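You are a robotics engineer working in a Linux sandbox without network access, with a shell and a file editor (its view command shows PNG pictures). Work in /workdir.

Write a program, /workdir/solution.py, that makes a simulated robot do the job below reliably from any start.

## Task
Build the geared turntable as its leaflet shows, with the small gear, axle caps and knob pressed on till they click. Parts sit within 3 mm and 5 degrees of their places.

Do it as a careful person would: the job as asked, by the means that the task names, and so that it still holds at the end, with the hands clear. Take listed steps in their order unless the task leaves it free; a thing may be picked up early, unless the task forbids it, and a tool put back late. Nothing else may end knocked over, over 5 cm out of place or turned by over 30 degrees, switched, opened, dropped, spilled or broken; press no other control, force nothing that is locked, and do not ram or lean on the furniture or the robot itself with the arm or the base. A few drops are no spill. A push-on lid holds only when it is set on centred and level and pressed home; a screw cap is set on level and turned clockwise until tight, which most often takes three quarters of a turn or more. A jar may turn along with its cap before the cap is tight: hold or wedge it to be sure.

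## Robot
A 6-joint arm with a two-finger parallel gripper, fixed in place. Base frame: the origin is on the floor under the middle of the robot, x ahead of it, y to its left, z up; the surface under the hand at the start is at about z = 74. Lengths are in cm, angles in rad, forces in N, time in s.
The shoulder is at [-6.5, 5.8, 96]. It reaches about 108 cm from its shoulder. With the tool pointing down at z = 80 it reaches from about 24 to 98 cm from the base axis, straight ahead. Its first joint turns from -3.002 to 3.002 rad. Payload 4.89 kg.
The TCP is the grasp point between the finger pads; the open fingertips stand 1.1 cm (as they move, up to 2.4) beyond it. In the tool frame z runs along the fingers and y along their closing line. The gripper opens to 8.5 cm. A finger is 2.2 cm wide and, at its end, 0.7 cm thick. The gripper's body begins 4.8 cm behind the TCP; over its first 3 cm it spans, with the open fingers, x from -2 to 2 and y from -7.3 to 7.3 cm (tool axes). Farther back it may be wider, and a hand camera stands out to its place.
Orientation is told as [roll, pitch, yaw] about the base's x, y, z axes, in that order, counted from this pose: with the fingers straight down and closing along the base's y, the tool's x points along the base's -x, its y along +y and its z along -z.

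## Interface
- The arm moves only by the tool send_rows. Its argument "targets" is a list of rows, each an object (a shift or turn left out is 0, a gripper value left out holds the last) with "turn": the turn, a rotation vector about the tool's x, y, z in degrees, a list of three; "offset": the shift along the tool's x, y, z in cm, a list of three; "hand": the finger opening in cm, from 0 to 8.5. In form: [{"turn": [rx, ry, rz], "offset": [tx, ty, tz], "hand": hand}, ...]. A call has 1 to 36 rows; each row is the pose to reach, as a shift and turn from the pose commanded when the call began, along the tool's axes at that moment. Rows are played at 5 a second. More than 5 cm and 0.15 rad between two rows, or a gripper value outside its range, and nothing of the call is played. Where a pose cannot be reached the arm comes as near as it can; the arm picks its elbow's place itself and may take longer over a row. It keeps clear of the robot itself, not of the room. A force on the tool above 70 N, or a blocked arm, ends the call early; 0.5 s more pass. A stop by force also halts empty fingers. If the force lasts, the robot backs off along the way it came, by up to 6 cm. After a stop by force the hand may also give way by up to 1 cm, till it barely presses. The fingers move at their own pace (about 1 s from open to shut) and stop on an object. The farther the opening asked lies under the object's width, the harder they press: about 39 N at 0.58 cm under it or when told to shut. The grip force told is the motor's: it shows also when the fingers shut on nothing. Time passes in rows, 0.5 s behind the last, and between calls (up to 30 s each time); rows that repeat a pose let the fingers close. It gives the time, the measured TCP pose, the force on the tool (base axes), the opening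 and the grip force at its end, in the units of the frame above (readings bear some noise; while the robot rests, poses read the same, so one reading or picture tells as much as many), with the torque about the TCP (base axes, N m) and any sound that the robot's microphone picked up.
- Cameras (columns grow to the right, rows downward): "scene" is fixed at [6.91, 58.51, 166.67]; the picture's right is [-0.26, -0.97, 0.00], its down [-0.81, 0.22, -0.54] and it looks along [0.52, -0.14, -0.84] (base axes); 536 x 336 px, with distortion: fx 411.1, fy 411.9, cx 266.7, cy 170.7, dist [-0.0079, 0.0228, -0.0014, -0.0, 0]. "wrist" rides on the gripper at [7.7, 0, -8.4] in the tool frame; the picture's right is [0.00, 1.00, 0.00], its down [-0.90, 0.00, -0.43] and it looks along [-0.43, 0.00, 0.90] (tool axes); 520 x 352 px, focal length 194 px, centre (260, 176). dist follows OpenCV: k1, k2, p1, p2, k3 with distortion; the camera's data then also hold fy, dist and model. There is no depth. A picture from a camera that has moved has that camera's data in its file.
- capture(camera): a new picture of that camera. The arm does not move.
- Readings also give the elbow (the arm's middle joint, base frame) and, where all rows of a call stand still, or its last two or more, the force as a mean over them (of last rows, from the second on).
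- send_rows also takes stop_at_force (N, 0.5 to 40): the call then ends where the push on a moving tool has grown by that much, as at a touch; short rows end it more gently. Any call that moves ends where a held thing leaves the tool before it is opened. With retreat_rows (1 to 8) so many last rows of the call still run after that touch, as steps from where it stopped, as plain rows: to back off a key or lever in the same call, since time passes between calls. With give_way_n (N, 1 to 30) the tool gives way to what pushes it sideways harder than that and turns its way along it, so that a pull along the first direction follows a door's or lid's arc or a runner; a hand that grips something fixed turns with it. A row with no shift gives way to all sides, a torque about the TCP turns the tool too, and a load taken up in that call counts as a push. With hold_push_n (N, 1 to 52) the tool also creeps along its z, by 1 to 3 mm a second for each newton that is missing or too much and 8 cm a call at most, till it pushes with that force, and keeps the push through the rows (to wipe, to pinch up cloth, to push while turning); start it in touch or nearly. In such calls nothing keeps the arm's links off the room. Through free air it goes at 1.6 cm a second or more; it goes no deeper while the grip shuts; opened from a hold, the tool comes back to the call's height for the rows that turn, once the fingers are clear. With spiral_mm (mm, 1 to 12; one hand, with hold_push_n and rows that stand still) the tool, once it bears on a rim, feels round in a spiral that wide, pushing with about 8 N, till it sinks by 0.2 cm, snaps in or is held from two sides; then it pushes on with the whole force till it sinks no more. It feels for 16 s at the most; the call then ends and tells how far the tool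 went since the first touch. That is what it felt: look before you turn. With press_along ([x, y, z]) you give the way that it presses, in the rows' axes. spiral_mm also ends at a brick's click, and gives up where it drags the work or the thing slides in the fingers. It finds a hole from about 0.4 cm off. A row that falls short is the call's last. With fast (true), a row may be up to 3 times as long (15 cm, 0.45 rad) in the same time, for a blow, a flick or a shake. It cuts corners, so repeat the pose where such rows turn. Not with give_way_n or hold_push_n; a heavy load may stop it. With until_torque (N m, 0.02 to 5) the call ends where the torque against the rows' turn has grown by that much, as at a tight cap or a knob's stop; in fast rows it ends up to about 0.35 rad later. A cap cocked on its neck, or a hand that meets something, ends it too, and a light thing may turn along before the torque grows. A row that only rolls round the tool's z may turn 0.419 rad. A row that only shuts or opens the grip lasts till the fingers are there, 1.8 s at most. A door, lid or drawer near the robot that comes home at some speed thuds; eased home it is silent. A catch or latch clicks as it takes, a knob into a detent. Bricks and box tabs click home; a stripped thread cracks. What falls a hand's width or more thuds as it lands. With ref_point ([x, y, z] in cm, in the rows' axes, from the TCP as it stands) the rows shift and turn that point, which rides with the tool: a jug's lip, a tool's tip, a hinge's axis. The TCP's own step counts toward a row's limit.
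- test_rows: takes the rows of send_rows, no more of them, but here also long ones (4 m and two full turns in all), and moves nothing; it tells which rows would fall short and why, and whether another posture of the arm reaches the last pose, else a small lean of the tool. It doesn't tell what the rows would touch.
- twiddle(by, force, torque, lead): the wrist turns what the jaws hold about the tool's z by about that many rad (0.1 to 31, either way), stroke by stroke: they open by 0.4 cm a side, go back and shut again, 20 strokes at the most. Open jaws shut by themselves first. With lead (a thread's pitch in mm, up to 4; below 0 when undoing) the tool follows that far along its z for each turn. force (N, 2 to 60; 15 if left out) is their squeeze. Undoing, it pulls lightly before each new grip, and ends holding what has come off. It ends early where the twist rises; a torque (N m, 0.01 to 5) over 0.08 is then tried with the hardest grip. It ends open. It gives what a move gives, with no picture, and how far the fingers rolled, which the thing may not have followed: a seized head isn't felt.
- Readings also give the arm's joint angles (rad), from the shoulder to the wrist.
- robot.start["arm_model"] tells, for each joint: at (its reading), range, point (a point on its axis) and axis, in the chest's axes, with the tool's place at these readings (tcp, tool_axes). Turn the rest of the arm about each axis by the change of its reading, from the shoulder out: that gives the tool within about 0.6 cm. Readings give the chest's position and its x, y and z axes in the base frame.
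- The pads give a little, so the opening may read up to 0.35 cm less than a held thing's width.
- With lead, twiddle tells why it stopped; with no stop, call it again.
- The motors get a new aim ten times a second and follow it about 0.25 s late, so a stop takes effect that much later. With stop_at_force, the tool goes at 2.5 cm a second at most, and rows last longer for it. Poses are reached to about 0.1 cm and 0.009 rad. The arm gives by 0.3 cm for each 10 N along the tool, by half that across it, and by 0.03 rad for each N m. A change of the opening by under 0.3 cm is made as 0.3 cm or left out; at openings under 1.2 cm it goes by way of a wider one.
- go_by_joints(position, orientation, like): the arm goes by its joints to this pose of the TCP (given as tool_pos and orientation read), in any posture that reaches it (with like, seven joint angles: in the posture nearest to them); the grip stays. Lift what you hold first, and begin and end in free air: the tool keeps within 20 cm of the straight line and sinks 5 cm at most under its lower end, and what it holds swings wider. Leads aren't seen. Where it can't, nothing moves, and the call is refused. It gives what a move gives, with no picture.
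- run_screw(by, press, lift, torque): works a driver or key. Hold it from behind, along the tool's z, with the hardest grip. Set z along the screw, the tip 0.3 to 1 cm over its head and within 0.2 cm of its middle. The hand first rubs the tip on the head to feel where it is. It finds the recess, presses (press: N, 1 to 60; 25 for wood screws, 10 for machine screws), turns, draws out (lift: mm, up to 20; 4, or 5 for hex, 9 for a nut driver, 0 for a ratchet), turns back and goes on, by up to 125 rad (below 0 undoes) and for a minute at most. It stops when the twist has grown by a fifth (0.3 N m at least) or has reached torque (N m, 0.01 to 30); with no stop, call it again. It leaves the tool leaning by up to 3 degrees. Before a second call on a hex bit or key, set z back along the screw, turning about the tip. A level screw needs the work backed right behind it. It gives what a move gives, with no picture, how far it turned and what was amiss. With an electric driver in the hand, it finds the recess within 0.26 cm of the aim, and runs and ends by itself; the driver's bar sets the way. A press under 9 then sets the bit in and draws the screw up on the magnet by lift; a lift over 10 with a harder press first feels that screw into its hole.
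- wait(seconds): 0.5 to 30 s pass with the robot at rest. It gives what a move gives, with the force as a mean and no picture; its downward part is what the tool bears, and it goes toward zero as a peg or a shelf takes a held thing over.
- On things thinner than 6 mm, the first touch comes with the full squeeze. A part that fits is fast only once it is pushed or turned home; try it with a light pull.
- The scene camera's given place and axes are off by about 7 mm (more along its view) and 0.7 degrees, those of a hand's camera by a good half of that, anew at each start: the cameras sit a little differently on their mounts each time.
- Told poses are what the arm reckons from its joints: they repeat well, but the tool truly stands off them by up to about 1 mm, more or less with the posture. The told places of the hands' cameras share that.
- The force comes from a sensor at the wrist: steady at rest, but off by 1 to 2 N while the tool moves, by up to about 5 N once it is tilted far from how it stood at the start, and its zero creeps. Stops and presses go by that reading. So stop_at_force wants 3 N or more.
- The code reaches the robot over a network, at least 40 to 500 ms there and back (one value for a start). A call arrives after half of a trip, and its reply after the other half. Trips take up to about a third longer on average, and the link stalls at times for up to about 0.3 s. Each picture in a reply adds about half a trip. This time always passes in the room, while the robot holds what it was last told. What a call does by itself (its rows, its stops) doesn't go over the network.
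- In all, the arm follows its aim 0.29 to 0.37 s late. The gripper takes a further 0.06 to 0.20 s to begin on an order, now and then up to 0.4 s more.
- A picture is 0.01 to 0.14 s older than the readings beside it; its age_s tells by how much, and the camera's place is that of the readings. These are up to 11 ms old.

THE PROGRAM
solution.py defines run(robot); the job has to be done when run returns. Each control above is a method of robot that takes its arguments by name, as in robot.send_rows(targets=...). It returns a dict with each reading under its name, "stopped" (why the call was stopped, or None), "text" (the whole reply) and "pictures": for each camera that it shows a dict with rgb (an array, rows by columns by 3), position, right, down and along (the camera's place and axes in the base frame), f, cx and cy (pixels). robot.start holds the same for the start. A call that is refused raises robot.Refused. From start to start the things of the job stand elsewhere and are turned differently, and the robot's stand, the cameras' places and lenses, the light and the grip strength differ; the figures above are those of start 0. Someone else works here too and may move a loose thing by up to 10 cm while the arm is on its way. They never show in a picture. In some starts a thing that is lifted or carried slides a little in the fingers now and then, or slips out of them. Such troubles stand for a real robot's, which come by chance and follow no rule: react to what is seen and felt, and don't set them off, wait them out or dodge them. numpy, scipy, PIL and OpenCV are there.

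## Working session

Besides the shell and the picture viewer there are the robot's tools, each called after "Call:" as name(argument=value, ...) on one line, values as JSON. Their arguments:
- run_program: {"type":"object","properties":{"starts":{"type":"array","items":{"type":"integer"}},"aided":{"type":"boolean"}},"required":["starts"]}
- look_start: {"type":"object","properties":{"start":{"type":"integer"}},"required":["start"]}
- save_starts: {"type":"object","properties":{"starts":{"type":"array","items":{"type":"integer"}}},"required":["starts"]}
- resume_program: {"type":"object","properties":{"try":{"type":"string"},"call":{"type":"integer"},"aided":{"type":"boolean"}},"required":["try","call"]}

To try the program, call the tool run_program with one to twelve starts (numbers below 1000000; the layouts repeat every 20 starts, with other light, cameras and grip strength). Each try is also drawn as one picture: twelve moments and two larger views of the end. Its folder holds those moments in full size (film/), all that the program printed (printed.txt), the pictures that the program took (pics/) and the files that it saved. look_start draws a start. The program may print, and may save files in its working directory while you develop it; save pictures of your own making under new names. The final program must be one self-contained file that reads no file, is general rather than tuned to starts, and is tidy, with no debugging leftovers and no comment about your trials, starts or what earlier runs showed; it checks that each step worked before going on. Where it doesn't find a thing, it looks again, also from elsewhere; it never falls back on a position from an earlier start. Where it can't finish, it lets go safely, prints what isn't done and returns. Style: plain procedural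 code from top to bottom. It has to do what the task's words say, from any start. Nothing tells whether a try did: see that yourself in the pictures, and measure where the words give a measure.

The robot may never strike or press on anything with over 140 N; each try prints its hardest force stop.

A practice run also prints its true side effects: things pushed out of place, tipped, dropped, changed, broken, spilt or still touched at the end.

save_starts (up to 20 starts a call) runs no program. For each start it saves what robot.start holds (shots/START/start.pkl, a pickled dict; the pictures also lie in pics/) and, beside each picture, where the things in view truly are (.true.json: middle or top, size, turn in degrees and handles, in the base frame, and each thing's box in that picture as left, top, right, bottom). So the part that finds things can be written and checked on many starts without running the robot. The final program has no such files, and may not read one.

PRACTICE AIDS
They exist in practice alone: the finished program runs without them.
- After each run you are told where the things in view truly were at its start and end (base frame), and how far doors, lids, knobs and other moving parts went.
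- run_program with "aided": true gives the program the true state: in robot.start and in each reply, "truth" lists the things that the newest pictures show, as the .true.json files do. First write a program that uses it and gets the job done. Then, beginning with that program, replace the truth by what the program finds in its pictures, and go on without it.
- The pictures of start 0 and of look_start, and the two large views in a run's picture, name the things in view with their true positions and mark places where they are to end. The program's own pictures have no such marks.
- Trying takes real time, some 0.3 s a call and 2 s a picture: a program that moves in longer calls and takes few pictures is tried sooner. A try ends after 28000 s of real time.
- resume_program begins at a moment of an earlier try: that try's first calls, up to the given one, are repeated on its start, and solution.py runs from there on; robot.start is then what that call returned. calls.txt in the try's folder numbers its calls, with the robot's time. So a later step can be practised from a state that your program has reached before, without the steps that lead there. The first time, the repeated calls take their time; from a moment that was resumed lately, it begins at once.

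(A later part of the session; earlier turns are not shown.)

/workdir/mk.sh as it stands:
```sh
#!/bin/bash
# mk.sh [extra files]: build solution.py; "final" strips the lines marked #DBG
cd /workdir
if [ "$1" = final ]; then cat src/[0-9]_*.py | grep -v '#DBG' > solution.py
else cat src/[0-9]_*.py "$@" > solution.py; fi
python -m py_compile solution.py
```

Call:
run_program(starts=[23,20,21,22,24,25,26,27,28,29], aided=true)

```text
start 23: the program ran to its end; ended at 710 s after 356 calls; force stops 0; side effects: none; picture: runs/021_start23/film.png
truly, at the start (base frame, cm): turntable base middle [44.9, 36.3, 76.8], turned -129.0 degrees; battery middle [71.3, 12.1, 76.0], turned -113.0 degrees; axle bearing middle [26.0, 40.8, 74.3], turned -79.0 degrees; planet gear middle [54.0, 52.6, 74.5], turned 45.0 degrees; axle bearing middle [64.2, 30.7, 74.3], turned 134.0 degrees; planet gear middle [40.2, 58.0, 74.5], turned -66.0 degrees; axle bearing middle [32.1, 73.8, 74.3], turned 27.0 degrees; planet gear middle [38.0, 68.2, 74.5], turned 142.0 degrees; ring gear middle [94.2, 25.7, 75.5], turned 61.0 degrees; platter middle [76.7, 40.4, 75.3], turned 130.0 degrees; model rocket middle [55.4, 23.3, 78.2], turned 120.0 degrees; axle cap middle [54.3, 71.2, 74.5], turned -7.0 degrees; axle cap middle [28.3, 30.2, 74.5], turned -156.0 degrees; axle cap middle [20.9, 45.5, 74.5], turned 77.0 degrees; small gear middle [35.3, 52.9, 75.0], turned 105.0 degrees; speed knob middle [84.8, 11.8, 74.9], turned -20.0 degrees
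truly, at the end (base frame, cm): turntable base middle [45.0, 36.1, 76.8], turned -129.0 degrees; battery middle [42.3, 27.6, 78.0], turned -40.0 degrees; ring gear middle [47.2, 38.9, 79.1], turned 69.0 degrees; platter middle [47.2, 38.8, 81.3], turned 144.0 degrees; model rocket middle [47.2, 38.8, 85.4], turned 138.0 degrees; speed knob middle [36.1, 32.6, 78.7], turned 14.0 degrees
knob: it does not stand where it was seen
The turntable is built.

start 20: the program ran to its end; ended at 681 s after 380 calls; force stops 0; side effects: none; picture: runs/021_start20/film.png
truly, at the start (base frame, cm): turntable base middle [62.6, 40.0, 76.8], turned -42.0 degrees; battery middle [50.8, 27.8, 76.0], turned -162.0 degrees; axle bearing middle [36.4, 58.2, 74.3], turned -94.0 degrees; planet gear middle [63.6, 69.5, 74.5], turned -37.0 degrees; axle bearing middle [55.6, 56.3, 74.3], turned 27.0 degrees; planet gear middle [45.0, 66.2, 74.5], turned -72.0 degrees; axle bearing middle [50.6, 75.1, 74.3], turned -136.0 degrees; planet gear middle [41.3, 43.2, 74.5], turned 168.0 degrees; ring gear middle [90.1, 11.0, 75.5], turned -103.0 degrees; platter middle [79.9, 48.7, 75.3], turned -48.0 degrees; model rocket middle [93.3, 39.5, 78.2], turned -84.0 degrees; axle cap middle [67.8, 63.2, 74.5], turned -83.0 degrees; axle cap middle [39.0, 35.7, 74.5], turned -139.0 degrees; axle cap middle [40.4, 62.1, 74.5], turned -103.0 degrees; small gear middle [30.6, 47.2, 75.0], turned 75.0 degrees; speed knob middle [62.5, 21.9, 74.9], turned -41.0 degrees
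truly, at the end (base frame, cm): turntable base middle [62.6, 40.0, 76.8], turned -41.0 degrees; battery middle [71.2, 37.0, 78.0], turned -131.0 degrees; ring gear middle [60.1, 42.4, 79.1], turned -76.0 degrees; platter middle [60.2, 42.4, 81.3], turned -43.0 degrees; model rocket middle [60.1, 42.3, 85.4], turned -70.0 degrees; speed knob middle [65.8, 31.0, 78.7], turned -35.0 degrees; turntable leaflet middle [89.3, 67.7, 87.3], turned -47.0 degrees
The turntable is built.

start 21: the program ran to its end; ended at 845 s after 438 calls; force stops 0; side effects: none; picture: runs/021_start21/film.png
truly, at the start (base frame, cm): turntable base middle [62.3, 25.8, 76.8], turned 101.0 degrees; battery middle [97.3, 30.0, 76.0], turned -157.0 degrees; axle bearing middle [45.7, 73.8, 74.3], turned 34.0 degrees; planet gear middle [65.9, 49.1, 74.5], turned 127.0 degrees; axle bearing middle [38.1, 44.4, 74.3], turned -132.0 degrees; planet gear middle [42.8, 57.2, 74.5], turned 53.0 degrees; axle bearing middle [43.9, 45.9, 74.3], turned 120.0 degrees; planet gear middle [49.5, 67.7, 74.5], turned -154.0 degrees; ring gear middle [82.9, 2.4, 75.5], turned 15.0 degrees; platter middle [80.8, 41.1, 75.3], turned -135.0 degrees; model rocket middle [64.0, 64.6, 78.2], turned 10.0 degrees; axle cap middle [31.5, 33.0, 74.5], turned -44.0 degrees; axle cap middle [52.8, 62.1, 74.5], turned 58.0 degrees; axle cap middle [47.4, 54.4, 74.5], turned 146.0 degrees; small gear middle [70.3, 54.5, 75.0], turned -120.0 degrees; speed knob middle [71.3, 9.3, 74.9], turned 88.0 degrees
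truly, at the end (base frame, cm): turntable base middle [62.4, 25.8, 76.8], turned 101.0 degrees; battery middle [57.4, 33.3, 78.0], turned -169.0 degrees; ring gear middle [62.9, 22.6, 79.1], turned 60.0 degrees; platter middle [63.0, 22.7, 81.3], turned -142.0 degrees; model rocket middle [62.9, 22.7, 85.4], turned -16.0 degrees; speed knob middle [65.3, 34.9, 78.7], turned 109.0 degrees
battery: it slipped out of the fingers
sun: it slid between the fingers
planet: it slid between the fingers
The turntable is built.

start 22: the program ran to its end; ended at 886 s after 446 calls; force stops 0; side effects: none; picture: runs/021_start22/film.png
truly, at the start (base frame, cm): turntable base middle [68.3, 1.5, 76.8], turned -91.0 degrees; battery middle [51.7, -8.1, 76.0], turned 86.0 degrees; axle bearing middle [76.2, 22.5, 74.3], turned 128.0 degrees; planet gear middle [76.8, 30.5, 74.5], turned 28.0 degrees; axle bearing middle [88.0, 30.2, 74.3], turned -179.0 degrees; planet gear middle [80.4, 43.6, 74.5], turned 42.0 degrees; axle bearing middle [66.6, 35.0, 74.3], turned 64.0 degrees; planet gear middle [50.3, 20.0, 74.5], turned -86.0 degrees; ring gear middle [66.3, -28.9, 75.5], turned -80.0 degrees; platter middle [87.9, -4.1, 75.3], turned 15.0 degrees; model rocket middle [88.6, 23.9, 78.2], turned -84.0 degrees; axle cap middle [64.3, 27.3, 74.5], turned 57.0 degrees; axle cap middle [57.3, 20.3, 74.5], turned -91.0 degrees; axle cap middle [53.1, 9.2, 74.5], turned -137.0 degrees; small gear middle [91.2, 9.2, 75.0], turned -63.0 degrees; speed knob middle [59.4, -16.3, 74.9], turned 166.0 degrees
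truly, at the end (base frame, cm): turntable base middle [68.2, 1.5, 76.8], turned -91.0 degrees; battery middle [71.4, -6.8, 78.0], turned 88.0 degrees; ring gear middle [68.3, 4.9, 79.1], turned -51.0 degrees; platter middle [68.4, 4.9, 81.3], turned 22.0 degrees; model rocket middle [68.3, 4.9, 85.4], turned -97.0 degrees; speed knob middle [63.4, -6.7, 78.7], turned 176.0 degrees; turntable leaflet middle [109.8, 3.9, 87.3], turned -91.0 degrees
planet: it does not stand where it was seen
planet: it slipped out of the fingers
ring: it slid between the fingers
The turntable is built.

start 24: the program ran to its end; ended at 735 s after 393 calls; force stops 0; side effects: none; picture: runs/021_start24/film.png
truly, at the start (base frame, cm): turntable base middle [60.0, 27.1, 76.8], turned -91.0 degrees; battery middle [74.6, 0.6, 76.0], turned -51.0 degrees; axle bearing middle [51.4, 11.6, 74.3], turned 91.0 degrees; planet gear middle [68.8, 59.4, 74.5], turned -78.0 degrees; axle bearing middle [86.6, 43.9, 74.3], turned -31.0 degrees; planet gear middle [75.4, 37.3, 74.5], turned -159.0 degrees; axle bearing middle [61.1, 44.8, 74.3], turned 87.0 degrees; planet gear middle [57.8, 50.5, 74.5], turned 95.0 degrees; ring gear middle [50.9, -15.0, 75.5], turned -149.0 degrees; platter middle [78.8, 18.4, 75.3], turned -103.0 degrees; model rocket middle [44.4, 52.6, 78.2], turned -52.0 degrees; axle cap middle [80.9, 60.4, 74.5], turned -32.0 degrees; axle cap middle [64.5, 51.7, 74.5], turned 20.0 degrees; axle cap middle [37.9, 56.4, 74.5], turned 68.0 degrees; small gear middle [69.7, 47.3, 75.0], turned -67.0 degrees; speed knob middle [64.6, 10.3, 74.9], turned 44.0 degrees
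truly, at the end (base frame, cm): turntable base middle [53.2, 26.8, 76.8], turned -90.0 degrees; battery middle [56.6, 18.5, 78.0], turned -91.0 degrees; ring gear middle [53.4, 30.3, 79.1], turned -110.0 degrees; platter middle [53.5, 30.3, 81.3], turned -84.0 degrees; model rocket middle [53.5, 30.3, 85.4], turned -1.0 degrees; speed knob middle [48.5, 18.6, 78.7], turned 57.0 degrees
base: it is not where it was
The turntable is built.

start 25: the program ran to its end; ended at 755 s after 404 calls; force stops 0; side effects: none; picture: runs/021_start25/film.png
truly, at the start (base frame, cm): turntable base middle [71.5, 7.0, 76.8], turned -90.0 degrees; battery middle [95.5, 3.0, 76.0], turned -122.0 degrees; axle bearing middle [91.4, 21.2, 74.3], turned -160.0 degrees; planet gear middle [85.5, 34.8, 74.5], turned 54.0 degrees; axle bearing middle [75.3, 52.1, 74.3], turned 13.0 degrees; planet gear middle [59.9, 25.9, 74.5], turned -24.0 degrees; axle bearing middle [59.1, 7.1, 74.3], turned 162.0 degrees; planet gear middle [66.9, 49.7, 74.5], turned 146.0 degrees; ring gear middle [65.5, -30.2, 75.5], turned -38.0 degrees; platter middle [93.4, -14.5, 75.3], turned 151.0 degrees; model rocket middle [61.8, 34.4, 78.2], turned -75.0 degrees; axle cap middle [69.9, 24.1, 74.5], turned -38.0 degrees; axle cap middle [72.7, 30.1, 74.5], turned 153.0 degrees; small gear middle [84.2, 48.7, 75.0], turned -118.0 degrees; speed knob middle [60.3, -7.1, 74.9], turned 100.0 degrees
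truly, at the end (base frame, cm): turntable base middle [71.4, 6.9, 76.8], turned -90.0 degrees; battery middle [74.8, -1.4, 78.0], turned -90.0 degrees; ring gear middle [71.5, 10.4, 79.1], turned -4.0 degrees; platter middle [71.5, 10.4, 81.3], turned 169.0 degrees; model rocket middle [71.5, 10.4, 85.4], turned -98.0 degrees; speed knob middle [66.8, -1.4, 78.7], turned 106.0 degrees; turntable leaflet middle [113.8, 19.0, 87.3], turned -94.0 degrees
The turntable is built.

start 26: the program ran to its end; ended at 747 s after 356 calls; force stops 0; side effects: none; picture: runs/021_start26/film.png
truly, at the start (base frame, cm): turntable base middle [62.9, 17.0, 76.8], turned 143.0 degrees; battery middle [85.9, 16.4, 76.0], turned -158.0 degrees; axle bearing middle [32.3, 30.4, 74.3], turned 140.0 degrees; planet gear middle [54.6, 40.4, 74.5], turned 104.0 degrees; axle bearing middle [72.7, 42.8, 74.3], turned -51.0 degrees; planet gear middle [48.8, 31.9, 74.5], turned -130.0 degrees; axle bearing middle [44.7, 51.5, 74.3], turned -98.0 degrees; planet gear middle [49.5, 61.3, 74.5], turned -99.0 degrees; ring gear middle [83.8, -5.8, 75.5], turned 100.0 degrees; platter middle [81.4, 30.8, 75.3], turned -155.0 degrees; model rocket middle [52.4, 51.1, 78.2], turned 178.0 degrees; axle cap middle [34.1, 24.2, 74.5], turned 91.0 degrees; axle cap middle [29.5, 51.0, 74.5], turned 46.0 degrees; axle cap middle [41.5, 58.3, 74.5], turned -133.0 degrees; small gear middle [67.6, 51.5, 75.0], turned 171.0 degrees; speed knob middle [65.9, 35.4, 74.9], turned 55.0 degrees
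truly, at the end (base frame, cm): turntable base middle [62.7, 16.8, 76.8], turned 142.0 degrees; battery middle [54.1, 19.4, 78.0], turned -128.0 degrees; ring gear middle [65.6, 14.7, 79.1], turned 115.0 degrees; platter middle [65.7, 14.7, 81.3], turned -164.0 degrees; model rocket middle [65.7, 14.7, 85.4], turned 145.0 degrees; speed knob middle [59.1, 25.6, 78.7], turned 49.0 degrees
The turntable is built.

start 27: the program ran to its end; ended at 664 s after 356 calls; force stops 0; side effects: none; picture: runs/021_start27/film.png
truly, at the start (base frame, cm): turntable base middle [47.1, 46.8, 76.8], turned -49.0 degrees; battery middle [59.0, 34.2, 76.0], turned -31.0 degrees; axle bearing middle [28.5, 79.9, 74.3], turned 51.0 degrees; planet gear middle [66.1, 65.5, 74.5], turned -44.0 degrees; axle bearing middle [21.3, 49.0, 74.3], turned -45.0 degrees; planet gear middle [30.7, 58.5, 74.5], turned 28.0 degrees; axle bearing middle [58.3, 63.5, 74.3], turned -101.0 degrees; planet gear middle [13.5, 76.4, 74.5], turned -156.0 degrees; ring gear middle [78.6, 26.0, 75.5], turned 140.0 degrees; platter middle [72.3, 48.9, 75.3], turned -57.0 degrees; model rocket middle [18.6, 57.0, 78.2], turned 38.0 degrees; axle cap middle [27.1, 71.8, 74.5], turned 179.0 degrees; axle cap middle [28.6, 46.5, 74.5], turned 27.0 degrees; axle cap middle [18.1, 70.3, 74.5], turned 148.0 degrees; small gear middle [58.0, 53.9, 75.0], turned 48.0 degrees; speed knob middle [55.2, 25.8, 74.9], turned 145.0 degrees
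truly, at the end (base frame, cm): turntable base middle [47.2, 47.0, 76.8], turned -48.0 degrees; battery middle [55.2, 43.0, 78.0], turned -47.0 degrees; ring gear middle [44.9, 49.6, 79.1], turned 172.0 degrees; platter middle [44.9, 49.6, 81.3], turned -42.0 degrees; model rocket middle [44.9, 49.6, 85.4], turned 11.0 degrees; speed knob middle [49.2, 37.7, 78.7], turned -130.0 degrees; turntable leaflet middle [71.1, 84.7, 87.3], turned -47.0 degrees
knob: it does not stand where it was seen
The turntable is built.

start 28: the program ran to its end; ended at 784 s after 362 calls; force stops 0; side effects: none; picture: runs/021_start28/film.png
truly, at the start (base frame, cm): turntable base middle [64.5, 25.0, 76.8], turned -44.0 degrees; battery middle [78.9, 15.9, 76.0], turned 4.0 degrees; axle bearing middle [43.5, 46.9, 74.3], turned 8.0 degrees; planet gear middle [68.2, 43.9, 74.5], turned 81.0 degrees; axle bearing middle [57.4, 69.7, 74.3], turned 120.0 degrees; planet gear middle [30.4, 58.8, 74.5], turned -99.0 degrees; axle bearing middle [42.2, 15.6, 74.3], turned -53.0 degrees; planet gear middle [48.8, 43.0, 74.5], turned -141.0 degrees; ring gear middle [97.6, 12.5, 75.5], turned -2.0 degrees; platter middle [84.5, 29.3, 75.3], turned -45.0 degrees; model rocket middle [73.9, 5.7, 78.2], turned 171.0 degrees; axle cap middle [45.7, 51.7, 74.5], turned -33.0 degrees; axle cap middle [47.1, 17.0, 74.5], turned 99.0 degrees; axle cap middle [33.3, 24.0, 74.5], turned 73.0 degrees; small gear middle [37.6, 38.4, 75.0], turned -30.0 degrees; speed knob middle [54.7, 9.7, 74.9], turned 160.0 degrees
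truly, at the end (base frame, cm): turntable base middle [64.4, 24.7, 76.8], turned -44.0 degrees; battery middle [72.7, 21.4, 78.0], turned 46.0 degrees; ring gear middle [62.0, 27.2, 79.1], turned -26.0 degrees; platter middle [62.0, 27.2, 81.3], turned -40.0 degrees; model rocket middle [61.9, 27.2, 85.4], turned -168.0 degrees; speed knob middle [67.2, 15.6, 78.7], turned -179.0 degrees; turntable leaflet middle [91.4, 52.7, 87.3], turned -39.0 degrees
knob: it does not stand where it was seen
The turntable is built.

start 29: the program ran to its end; ended at 832 s after 432 calls; force stops 0; side effects: none; picture: runs/021_start29/film.png
truly, at the start (base frame, cm): turntable base middle [59.7, 30.3, 76.8], turned -48.0 degrees; battery middle [69.6, 17.7, 76.0], turned -6.0 degrees; axle bearing middle [47.2, 67.6, 74.3], turned 148.0 degrees; planet gear middle [41.0, 35.8, 74.5], turned 11.0 degrees; axle bearing middle [28.9, 57.5, 74.3], turned -101.0 degrees; planet gear middle [48.9, 55.1, 74.5], turned -115.0 degrees; axle bearing middle [51.7, 45.9, 74.3], turned -132.0 degrees; planet gear middle [38.1, 51.8, 74.5], turned 64.0 degrees; ring gear middle [99.1, 16.9, 75.5], turned 46.0 degrees; platter middle [83.5, 34.2, 75.3], turned -132.0 degrees; model rocket middle [79.0, 14.0, 78.2], turned -66.0 degrees; axle cap middle [42.2, 44.7, 74.5], turned -102.0 degrees; axle cap middle [24.5, 43.9, 74.5], turned -79.0 degrees; axle cap middle [28.9, 38.1, 74.5], turned 53.0 degrees; small gear middle [46.8, 24.5, 75.0], turned -8.0 degrees; speed knob middle [63.8, 11.7, 74.9], turned -34.0 degrees
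truly, at the end (base frame, cm): turntable base middle [59.2, 30.0, 76.8], turned -48.0 degrees; battery middle [67.2, 26.2, 78.0], turned 42.0 degrees; ring gear middle [56.9, 32.7, 79.1], turned 8.0 degrees; platter middle [56.9, 32.7, 81.3], turned -122.0 degrees; model rocket middle [56.9, 32.8, 85.4], turned -44.0 degrees; speed knob middle [61.4, 20.8, 78.7], turned -23.0 degrees; turntable leaflet middle [90.7, 56.6, 87.3], turned -40.0 degrees
planet: it slid between the fingers
cap: it does not stand where it was seen
ring: it slid between the fingers
ring: it slipped out of the fingers
The turntable is built.
```

```bash
cd /workdir && cp -r src tmp/src_v4; for r in runs/021_*; do echo $r snaps $(grep -c "^   \..*snap" $r/log.txt) pops $(grep -c "'pop" $r/log.txt) p52 $(grep -c "PRESS 52" $r/log.txt) touch $(grep -c "BY TOUCH" $r/log.txt) unreach $(grep -c "UNREACH" $r/log.txt) oor $(grep -c "out of reach" $r/log.txt) twist $(grep -c TWIST $r/log.txt) pics $(ls $r/p*.pkl | wc -l) other: $(grep -o "'heard': '[^']*'" $r/log.txt | grep -v "'snap'" | sort | uniq -c | tr '\n' ' '); done; python tmp/stats.py 021; ls tmp/*.png | head -50
```

```text
runs/021_start20 snaps 5 pops 0 p52 0 touch 3 unreach 0 oor 0 twist 0 pics 91 other:
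runs/021_start21 snaps 5 pops 0 p52 0 touch 3 unreach 0 oor 0 twist 0 pics 109 other:
runs/021_start22 snaps 5 pops 0 p52 0 touch 0 unreach 0 oor 0 twist 0 pics 116 other: 1 'heard': 'thud'
runs/021_start23 snaps 5 pops 0 p52 0 touch 1 unreach 0 oor 0 twist 0 pics 87 other:
runs/021_start24 snaps 5 pops 0 p52 0 touch 1 unreach 0 oor 0 twist 0 pics 95 other:
runs/021_start25 snaps 5 pops 0 p52 0 touch 1 unreach 0 oor 0 twist 0 pics 99 other:
runs/021_start26 snaps 5 pops 0 p52 0 touch 1 unreach 0 oor 0 twist 0 pics 84 other:
runs/021_start27 snaps 5 pops 0 p52 0 touch 2 unreach 0 oor 0 twist 0 pics 88 other:
runs/021_start28 snaps 5 pops 0 p52 0 touch 2 unreach 0 oor 0 twist 0 pics 88 other:
runs/021_start29 snaps 5 pops 0 p52 0 touch 9 unreach 0 oor 0 twist 0 pics 110 other:
knob 13 seek q [0.86 0.99 1.  ] | near q [0.12 0.94 1.  ] | grip q [0.74 0.89 0.96] | width [2.35 2.37 2.4 ] | hand q [0.65 0.87 1.  ] | hand d [0.01 0.03 0.06] | base q [0.87 0.97 1.  ] | lowered [0.15 0.65 1.19] | spiral [0.15 0.17 0.19] | snapF [15. 24. 33.] | snapz [0.   0.02 0.04] | check q [0.64 0.87 0.94] | check d [0.01 0.02 0.06]
battery 12 seek q [0.66 0.78 1.  ] | near q [0.75 0.86 0.97] | grip q [0.52 0.74 0.84] | width [2.99 3.   3.01] | hand q [0.52 0.68 0.92] | hand d [0.02 0.03 0.07] | base q [0.89 0.99 1.  ] | lowered [-0.02  0.01  1.51] | check q [0.76 0.89 1.  ] | check d [0.03 0.05 0.1 ] | spiral [0.01 0.02 0.02]
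sun 12 seek q [0.65 0.69 1.  ] | near q [0.74 0.77 0.83] | grip q [0.65 0.76 0.84] | width [3.31 3.32 3.33] | hand q [0.57 0.78 0.85] | hand d [0.01 0.02 0.37] | base q [0.92 0.98 1.  ] | lowered [0.11 1.12 1.22] | snapF [15. 33. 42.] | snapz [-0.11 -0.06 -0.05] | check q [0.71 0.75 0.77] | check d [0.   0.01 0.02] | spiral [0.1  0.12 0.14]
bearing 31 seek q [0.46 0.71 1.  ] | near q [0.62 0.93 1.  ] | grip q [0.65 0.91 1.  ] | width [2.11 2.16 2.21] | hand q [0.42 0.92 1.  ] | hand d [0.01 0.02 0.1 ] | base q [0.9  0.98 1.  ] | lowered [1.76 1.81 1.86] | spiral [1.61 1.71 1.79] | check q [0.61 0.78 0.9 ] | check d [0.01 0.02 0.05]
planet 36 seek q [0.64 0.74 0.84] | near q [0.   0.88 0.92] | grip q [0.78 0.86 0.91] | width [4.82 4.83 4.85] | hand q [0.2  0.82 0.87] | hand d [0.01 0.02 0.32] | base q [0.86 0.98 1.  ] | lowered [0.   0.04 0.79] | check q [0.61 0.68 0.72] | check d [0.01 0.04 0.08] | spiral [-0.26  0.02  0.08]
cap 33 seek q [0.88 0.98 1.  ] | near q [0. 1. 1.] | grip q [0.78 0.93 0.97] | width [1.55 1.56 1.61] | hand q [0.55 0.82 1.  ] | hand d [0.   0.03 0.07] | base q [0.89 0.98 1.  ] | lowered [0.08 0.47 0.57] | spiral [-0.02  0.1   0.12] | snapF [15. 24. 33.] | snapz [-0.14 -0.08 -0.03] | check q [0.54 0.77 0.96] | check d [0.   0.01 0.03]
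ring 13 seek q [0.73 0.78 0.88] | near q [0.7  0.8  0.89] | grip q [0.67 0.82 0.9 ] | width [0.81 0.84 0.88] | hand q [0.13 0.67 0.79] | hand d [0.01 0.03 0.44] | base q [0.83 0.87 0.88] | lowered [-0.03  0.02  1.12] | spiral [0.13 0.13 0.13] | check q [0.47 0.57 0.67] | check d [0.06 0.12 0.14]
platter 10 seek q [0.97 0.97 0.99] | near q [0.98 1.   1.  ] | grip q [0.94 1.   1.  ] | width [4.28 4.35 4.4 ] | hand q [0.82 0.99 1.  ] | hand d [0.   0.01 0.03] | base q [0.77 0.84 0.91] | lowered [-0.01 -0.    0.04] | check q [0.98 0.99 1.  ] | check d [0.02 0.09 0.16]
rocket 11 seek q [0.9  0.98 1.  ] | near q [0.86 0.95 1.  ] | grip q [0.92 0.94 1.  ] | width [2.39 2.41 2.45] | hand q [0.5  0.68 0.81] | hand d [0.   0.05 0.06] | base q [0.97 0.98 1.  ] | lowered [-0.03  0.    0.03] | check q [0.71 0.78 0.92] | check d [0.01 0.04 0.1 ]
tmp/a.png
tmp/b.png
tmp/m0.png
tmp/m12.png
tmp/m18.png
tmp/m6.png
tmp/o.png
tmp/q1.png
tmp/ring.png
tmp/rocket.png
tmp/sun.png
```

View /workdir/runs/021_start29/film.png

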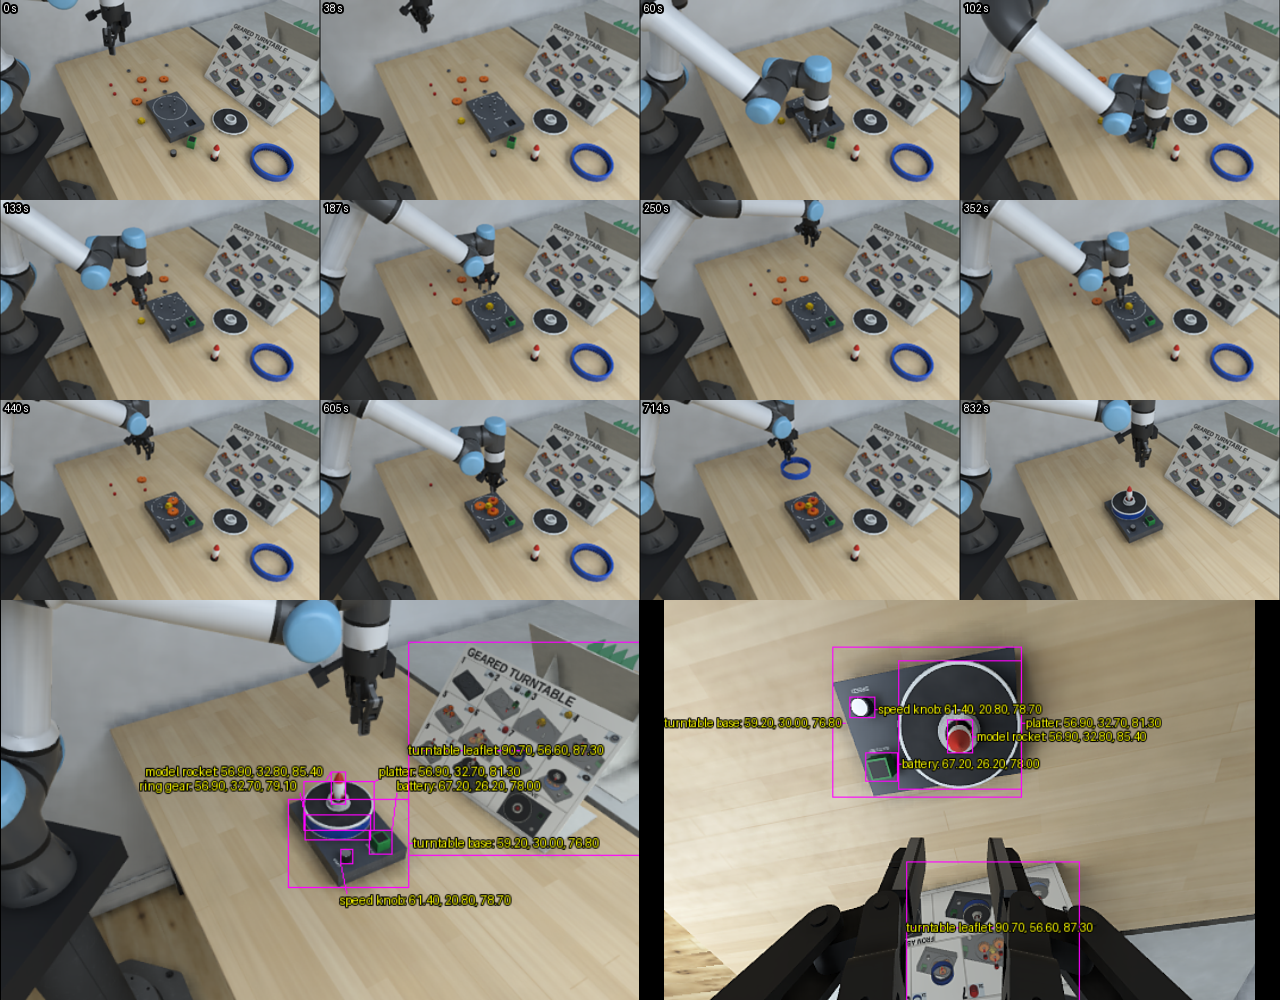

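```bash
cd /workdir && ls runs/002_start1 runs/003_start0 runs/003_start0/pics runs/005_start0 runs/005_start0/pics | head -70; ls pics
```

```text
runs/002_start1:
pics

runs/003_start0:
base.pkl
base.png
base2.pkl
base2.png
bat.pkl
bat.png
bear.pkl
bear.png
calls.txt
cap.pkl
cap.png
film
film.png
knob.pkl
knob.png
leaf0.pkl
leaf0.png
leaf1.pkl
leaf1.png
leaf2.pkl
leaf2.png
leaf3.pkl
leaf3.png
leaf4.pkl
leaf4.png
leaf5.pkl
leaf5.png
leaf6.pkl
leaf6.png
leaf7.pkl
leaf7.png
leaf8.pkl
leaf8.png
pics
pl.pkl
pl.png
plat.pkl
plat.png
printed.txt
ring.pkl
ring.png
rocket.pkl
rocket.png
solution.py
sun.pkl
sun.png

runs/003_start0/pics:
000_scene.json
000_scene.png
000_wrist.json
000_wrist.png
004_wrist.json
004_wrist.png
006_wrist.json
006_wrist.png
009_wrist.json
009_wrist.png
011_wrist.json
011_wrist.png
013_wrist.json
013_wrist.png
016_wrist.json
016_wrist.png
018_wrist.json
018_wrist.png
```

```bash
cd /workdir && python -c "
import cv2,numpy as np
ims=[cv2.imread(f'runs/003_start0/leaf{i}.png') for i in range(9)]
print(ims[0].shape)
ims=[cv2.resize(i,(520,352))[::-1,::-1] for i in ims]
cv2.imwrite('tmp/q1.png',np.vstack([np.hstack(ims[k:k+3]) for k in (0,3,6)]))"
```

```text
(352, 520, 3)
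```

View /workdir/tmp/q1.png

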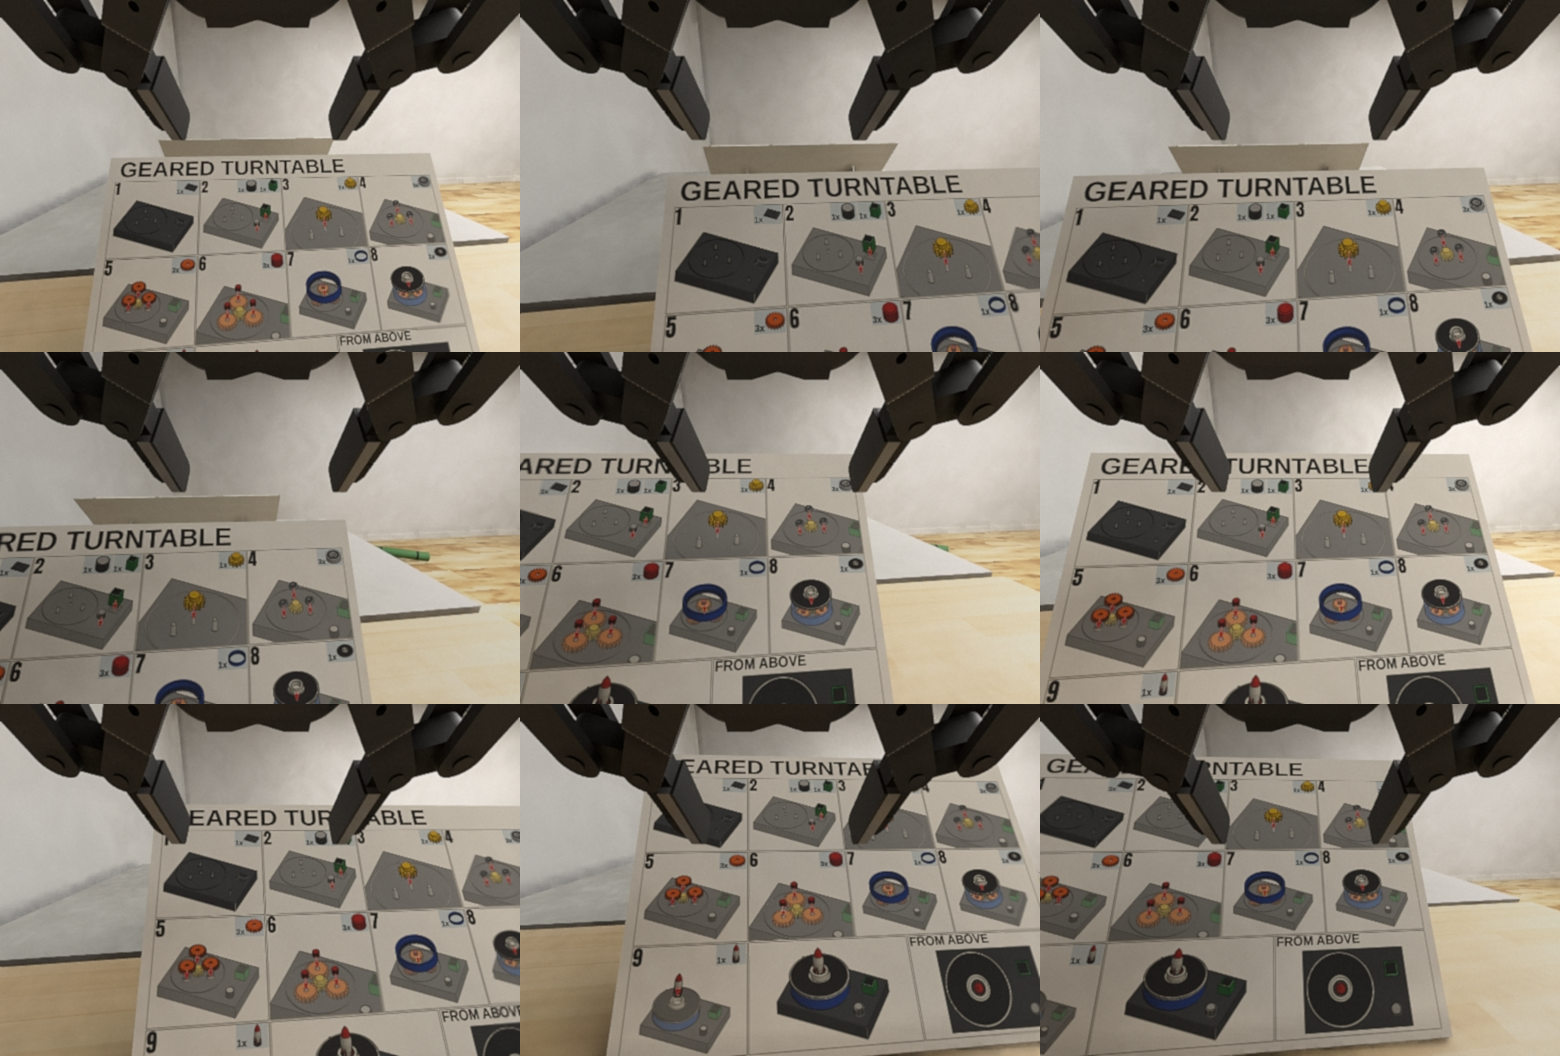

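```bash
cd /workdir && grep -n -B12 -A6 "passed its limit" runs/019_start19/log.txt | cut -c1-210 | head -40; grep -h -B1 "BY TOUCH" runs/021_start29/log.txt runs/021_start20/log.txt | cut -c1-100
```

```text
1437-   picture 324 call 924
1438- gripped [ 0.015 -0.05  -0.   ] -0.0007795713782611513 0.7085714285714285 w 4.84
1439-   . 2056.2 [43.87, 37.9, 86.24] [-0.005, 0.004, 0.613] F [-0.2, 0.9, 0.3] T [-0.14, -0.01, -0.02] w 4.84 40.0 
1440-   . 2061.2 [57.56, 14.0, 85.96] [0.004, 0.0, -1.04] F [-0.1, 1.0, 0.5] T [-0.13, 0.0, -0.01] w 4.84 40.3 
1441-   picture 325 call 927
1442- in hand [-0.023  0.021  0.   ] -0.0009022317593372353 0.8579545454545454
1443- base [-0.006  0.047 -0.001  0.   ] 1.0
1444- teeth sun [-0.005 -0.006  0.1   -0.248] 0.9245283018867925
1445-   . 2063.8 [55.71, 17.5, 82.72] [-0.004, 0.002, -1.206] F [0.0, 0.5, 0.7] T [-0.07, 0.0, -0.01] w 4.84 40.1 
1446- aligned [ 0.07   0.014  2.72  -2.797]
1447-   . 2067.8 [55.67, 17.48, 80.6] [-0.004, 0.002, -1.206] F [-0.5, 0.3, 0.6] T [-0.03, -0.07, -0.02] w 4.84 39.9 {'stopped': 'stopped in row 16: the force on the tool changed by as much as was asked; the co
1448- LOWERED 0.6004508249987822 None
1449:   . 2073.9 [55.64, 17.62, 79.93] [-0.016, -0.003, -1.204] F [0.6, 3.4, -0.1] T [-0.14, -0.09, 0.0] w 4.87 21.8 {'stopped': 'stopped in row 3: the force on the tool passed its limit at 78 N (the readings a
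1450: SPIRAL -0.0684746751388218 stopped in row 3: the force on the tool passed its limit at 78 N (the readings are from after the stop); the commanded pose is now the measured one None
1451-   . 2075.4 [55.66, 17.62, 79.96] [-0.012, -0.003, -1.204] F [-0.9, 0.5, 0.6] T [-0.08, -0.1, 0.0] w 5.95 0.0 {'mean force': [-0.65, 0.64, 0.72], 'stops so far': '1, the hardest at 78 N'}
1452-   . 2077.5 [55.64, 17.63, 86.22] [-0.003, -0.005, -1.204] F [-0.3, 0.4, 0.3] T [-0.05, -0.04, -0.01] w 5.95 0.0 {'stops so far': '1, the hardest at 78 N'}
1453-   . 2079.1 [57.07, 13.62, 86.22] [0.007, 0.002, -1.204] F [-0.6, 0.9, 0.9] T [-0.13, -0.07, -0.01] w 5.92 0.1 {'stops so far': '1, the hardest at 78 N'}
1454-   picture 326 call 934
1455- base [ 0.131  0.001  0.014 -0.001] 0.995475113122172
1456- CHECK planet [-0.015 -0.05   0.    -0.03 ] 0.6589861751152074
 TRUE [(array([0.08, 0.09]), 91.0, 0, np.float64(0.0), 78.0)]
BY TOUCH [np.float64(48.351629125694146), np.float64(69.3426490663772), 88.25] 13.997059000969559
--
SEEK bearing [47.309 67.636 74.     0.   ] [47.228 67.55  74.     0.   ] True 0.55
BY TOUCH [np.float64(45.9260112420664), np.float64(65.41639262959497), 87.08] 9.808761709186005
--
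   picture 31 call 121
BY TOUCH [np.float64(44.69930964226277), np.float64(68.28513165584548), 87.08] 12.510109394588603
--
   picture 32 call 123
BY TOUCH [np.float64(48.95808268719411), np.float64(65.68941241847179), 87.08] 10.442638112522742
--
TAKE bearing [47.242 67.518 74.     0.   ] yaw 1.0224449066679275 lean 0.0 gap 2.0
BY TOUCH [np.float64(47.24237527111986), np.float64(67.51756216979291), 86.2] 12.052352277161244
--
MAP bear(78,34) bear(70,62) bear(78,54) knob(70,62) knob(76,33) knob(80,30) knob(79,14) plat(83,34) 
BY TOUCH [np.float64(89.7221466207322), np.float64(14.683397604662884), 91.96000000000001] 10.456928
--
   picture 85 call 341
BY TOUCH [np.float64(89.20971380908367), np.float64(17.35348748264715), 91.96000000000001] 9.3799470
--
   picture 86 call 343
BY TOUCH [np.float64(90.00866312460546), np.float64(12.943898949565197), 91.96000000000001] 11.11235
--
TAKE ring [98.995 16.739 74.     0.   ] yaw 1.3030918232591717 lean 0.0 gap 2.0
BY TOUCH [np.float64(92.45628111904041), np.float64(18.532388459383448), 86.2] 12.2952967612257
--
 TRUE [(array([0.06, 0.  ]), 3.0, 0, np.float64(0.0), 78.0)]
BY TOUCH [np.float64(49.34508217451196), np.float64(73.11773964835623), 88.25] 6.069518578949038
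--
TAKE bearing [50.48  75.115 74.     0.   ] yaw 1.0361679969358977 lean 0.0 gap 2.0
BY TOUCH [np.float64(50.479625793879116), np.float64(75.1153190897263), 86.2] 7.839679889761413
--
TAKE rocket [93.329 39.594 74.     0.   ] yaw 0.42567272837648384 lean 0.35 gap 2.0
BY TOUCH [np.float64(92.5780393310674), np.float64(39.253956962615696), 86.2] 9.829916705743614
```

```bash
cd /workdir && cat > tmp/t_low.py <<'EOF'
import glob,re
for f in sorted(glob.glob('/workdir/runs/01[5-9]*/log.txt')+glob.glob('/workdir/runs/02*/log.txt')):
    kind=None; L=open(f).read().split('\n')
    for i,l in enumerate(L):
        if l.startswith('TAKE'): kind=l.split()[1]
        if l.startswith(' LOWERED') and kind in('planet','ring','battery','platter','rocket') and float(l.split()[1])>.2:
            al=[x for x in L[i-3:i] if x.startswith(' aligned')]
            nxt=[(x.split()[0],round(float(x.split()[1]),2)) for x in L[i+1:i+9] if x.startswith((' SPIRAL',' TWIST'))]
            F=re.search(r'F (\[.*?\])',L[i+1]).group(1)
            print(f.split('/')[-2],kind,round(float(l.split()[1]),2),al[0][9:24] if al else '',nxt,F)
EOF
python tmp/t_low.py
```

```text
015_start0 battery 1.49 [ 0.042  0.131  [('SPIRAL', 0.05)] [1.4, 1.4, 1.0]
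015_start0 planet 0.64 [ 0.038  0.006  [('SPIRAL', 0.05)] [1.1, -0.7, 2.3]
015_start3 planet 0.63 [ 0.008  0.062  [('SPIRAL', 0.03)] [1.0, 0.0, 1.1]
015_start3 platter 0.3 [-0.026 -0.011  [('SPIRAL', -0.13)] [0.8, 1.5, -1.5]
015_start4 battery 1.51 [ 0.04   0.057  [('SPIRAL', 0.02)] [0.3, 1.2, -0.5]
015_start5 planet 1.19 [ 0.094  0.088  [('SPIRAL', 0.01)] [-0.2, 0.6, 1.3]
015_start5 planet 0.6 [ 0.027  0.059  [('SPIRAL', 0.03)] [-0.7, 0.4, 0.8]
015_start5 planet 0.61 [-0.037  0.01   [('SPIRAL', 0.03)] [-0.5, 0.9, 0.4]
015_start6 planet 0.65 [-0.003  0.09   [('SPIRAL', 0.02)] [-0.1, 0.4, -0.1]
015_start7 battery 1.47 [ 0.001  0.003  [('SPIRAL', 0.0)] [6.8, 3.4, 2.5]
015_start7 planet 0.7 [-0.088  0.002  [('SPIRAL', -0.02)] [-0.3, -0.9, 1.5]
016_start1 battery 0.4 [ 0.027  0.003  [('SPIRAL', 0.41), ('SPIRAL', 0.42)] [9.9, 2.0, 5.8]
016_start1 planet 0.6 [ 0.08   0.028  [('SPIRAL', -0.09)] [-0.6, 0.1, 1.4]
016_start10 planet 0.57 [-0.049  0.019  [('SPIRAL', 0.02)] [-0.9, -0.1, 0.1]
016_start11 planet 1.21 [ 0.05   0.037  [('SPIRAL', -0.04)] [0.0, 0.0, -0.6]
016_start11 planet 1.02 [ 0.09   0.039  [('SPIRAL', -0.03)] [0.2, -0.5, 0.4]
016_start2 battery 1.47 [-0.012  0.063  [('SPIRAL', 0.02)] [-7.1, 1.1, 10.2]
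016_start2 planet 0.34 [-0.024 -0.014  [('SPIRAL', 0.02)] [-0.6, 0.1, 0.1]
016_start2 planet 0.6 [-0.008  0.092  [('SPIRAL', 0.02)] [0.5, 0.5, 1.2]
016_start2 planet 0.6 [ 0.06   0.042  [('SPIRAL', -0.02)] [-0.3, 0.1, 0.1]
016_start9 battery 1.53 [ 0.045  0.097  [('SPIRAL', 0.0)] [0.2, -0.2, 0.8]
018_start16 battery 1.46 [-0.008 -0.076  [('SPIRAL', 0.0)] [-1.0, -0.9, 0.4]
018_start16 planet 0.79 [ 0.061  0.007  [('SPIRAL', 0.13)] [-1.4, -0.7, 0.8]
018_start16 planet 1.18 [ 0.019  0.013  [('SPIRAL', -0.02)] [-0.1, -1.2, 0.3]
018_start18 planet 0.61 [ 0.033  0.038  [('SPIRAL', 0.0)] [0.7, -0.7, 0.0]
019_start14 planet 0.61 [ 0.018 -0.018  [('SPIRAL', 0.03)] [-0.7, -0.2, 1.0]
019_start17 planet 0.69 [ 0.003  0.016  [('SPIRAL', 0.05)] [-0.2, 1.4, 1.6]
019_start18 planet 0.49 [-0.051 -0.003  [('SPIRAL', 0.13)] [0.0, 0.2, -0.3]
019_start19 planet 0.6 [ 0.07   0.014  [('SPIRAL', -0.07)] [0.6, 3.4, -0.1]
019_start4 battery 1.44 [ 0.026  0.048  [('SPIRAL', 0.01)] [-0.6, 0.8, 0.7]
019_start4 planet 0.6 [ 0.062 -0.006  [('SPIRAL', -0.08)] [0.2, -0.8, -0.4]
020_start0 planet 0.58 [ 0.015  0.061  [('SPIRAL', 0.03)] [0.2, 1.0, 1.1]
020_start0 ring 0.99 [ 0.042  0.053  [('SPIRAL', 0.04)] [2.2, 0.6, 1.4]
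020_start0 platter 0.38 [ 0.128  0.047  [('SPIRAL', -0.14)] [4.2, 0.3, 2.5]
020_start15 battery 1.48 [ 0.061 -0.088  [('SPIRAL', 0.0)] [0.6, 0.1, 0.6]
020_start15 planet 0.6 [ 0.056  0.031  [('SPIRAL', -0.03)] [0.7, -0.3, 1.2]
020_start15 ring 1.1 [-0.033 -0.11   [('SPIRAL', 0.3), ('TWIST', 0.3), ('SPIRAL', 0.38), ('TWIST', 0.4)] [-1.2, 0.7, 1.0]
020_start7 battery 1.46 [ 0.057  0.028  [('SPIRAL', -0.01)] [0.1, -0.7, 0.7]
021_start21 planet 0.73 [ 0.016  0.054  [('SPIRAL', 0.02)] [-0.3, 0.3, -0.1]
021_start21 planet 0.59 [ 0.017  0.014  [('SPIRAL', 0.03)] [0.7, -0.3, -0.7]
021_start21 ring 1.12 [ 0.019  0.045  [('SPIRAL', 0.13)] [6.0, -7.7, 6.0]
021_start22 planet 0.66 [-0.001  0.065  [('SPIRAL', 0.01)] [-0.5, 0.4, 1.3]
021_start24 planet 0.64 [-0.02   0.066  [('SPIRAL', 0.01)] [1.2, 0.9, 1.0]
021_start26 planet 0.65 [ 0.02   0.056  [('SPIRAL', 0.02)] [-3.0, -1.3, 1.1]
021_start26 planet 0.69 [ 0.06   0.03   [('SPIRAL', 0.07)] [0.1, -0.4, 1.5]
021_start27 battery 1.45 [ 0.043 -0.02   [('SPIRAL', 0.01)] [0.2, 0.3, 1.3]
021_start27 planet 0.63 [ 0.043 -0.028  [('SPIRAL', -0.26)] [0.1, 0.0, 0.2]
021_start27 planet 0.64 [ 0.096 -0.006  [('SPIRAL', -0.0)] [0.2, 0.6, -0.6]
021_start28 planet 0.69 [ 0.026  0.038  [('SPIRAL', 0.02)] [0.3, -0.2, 1.4]
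021_start28 planet 0.61 [-0.055  0.05   [('SPIRAL', -0.01)] [-1.0, 0.4, 0.5]
021_start29 battery 1.51 [ 0.078 -0.049  [('SPIRAL', 0.02)] [0.5, 0.1, -0.1]
021_start29 planet 0.56 [-0.004  0.07   [('SPIRAL', 0.0)] [0.7, -0.2, 1.0]
021_start29 planet 0.79 [-0.016 -0.021  [('SPIRAL', 0.08)] [0.0, -0.3, 1.4]
```

```bash
cd /workdir && ./mk.sh tmp/dbg.py tmp/exp6.py
```

```text
(no output)
```

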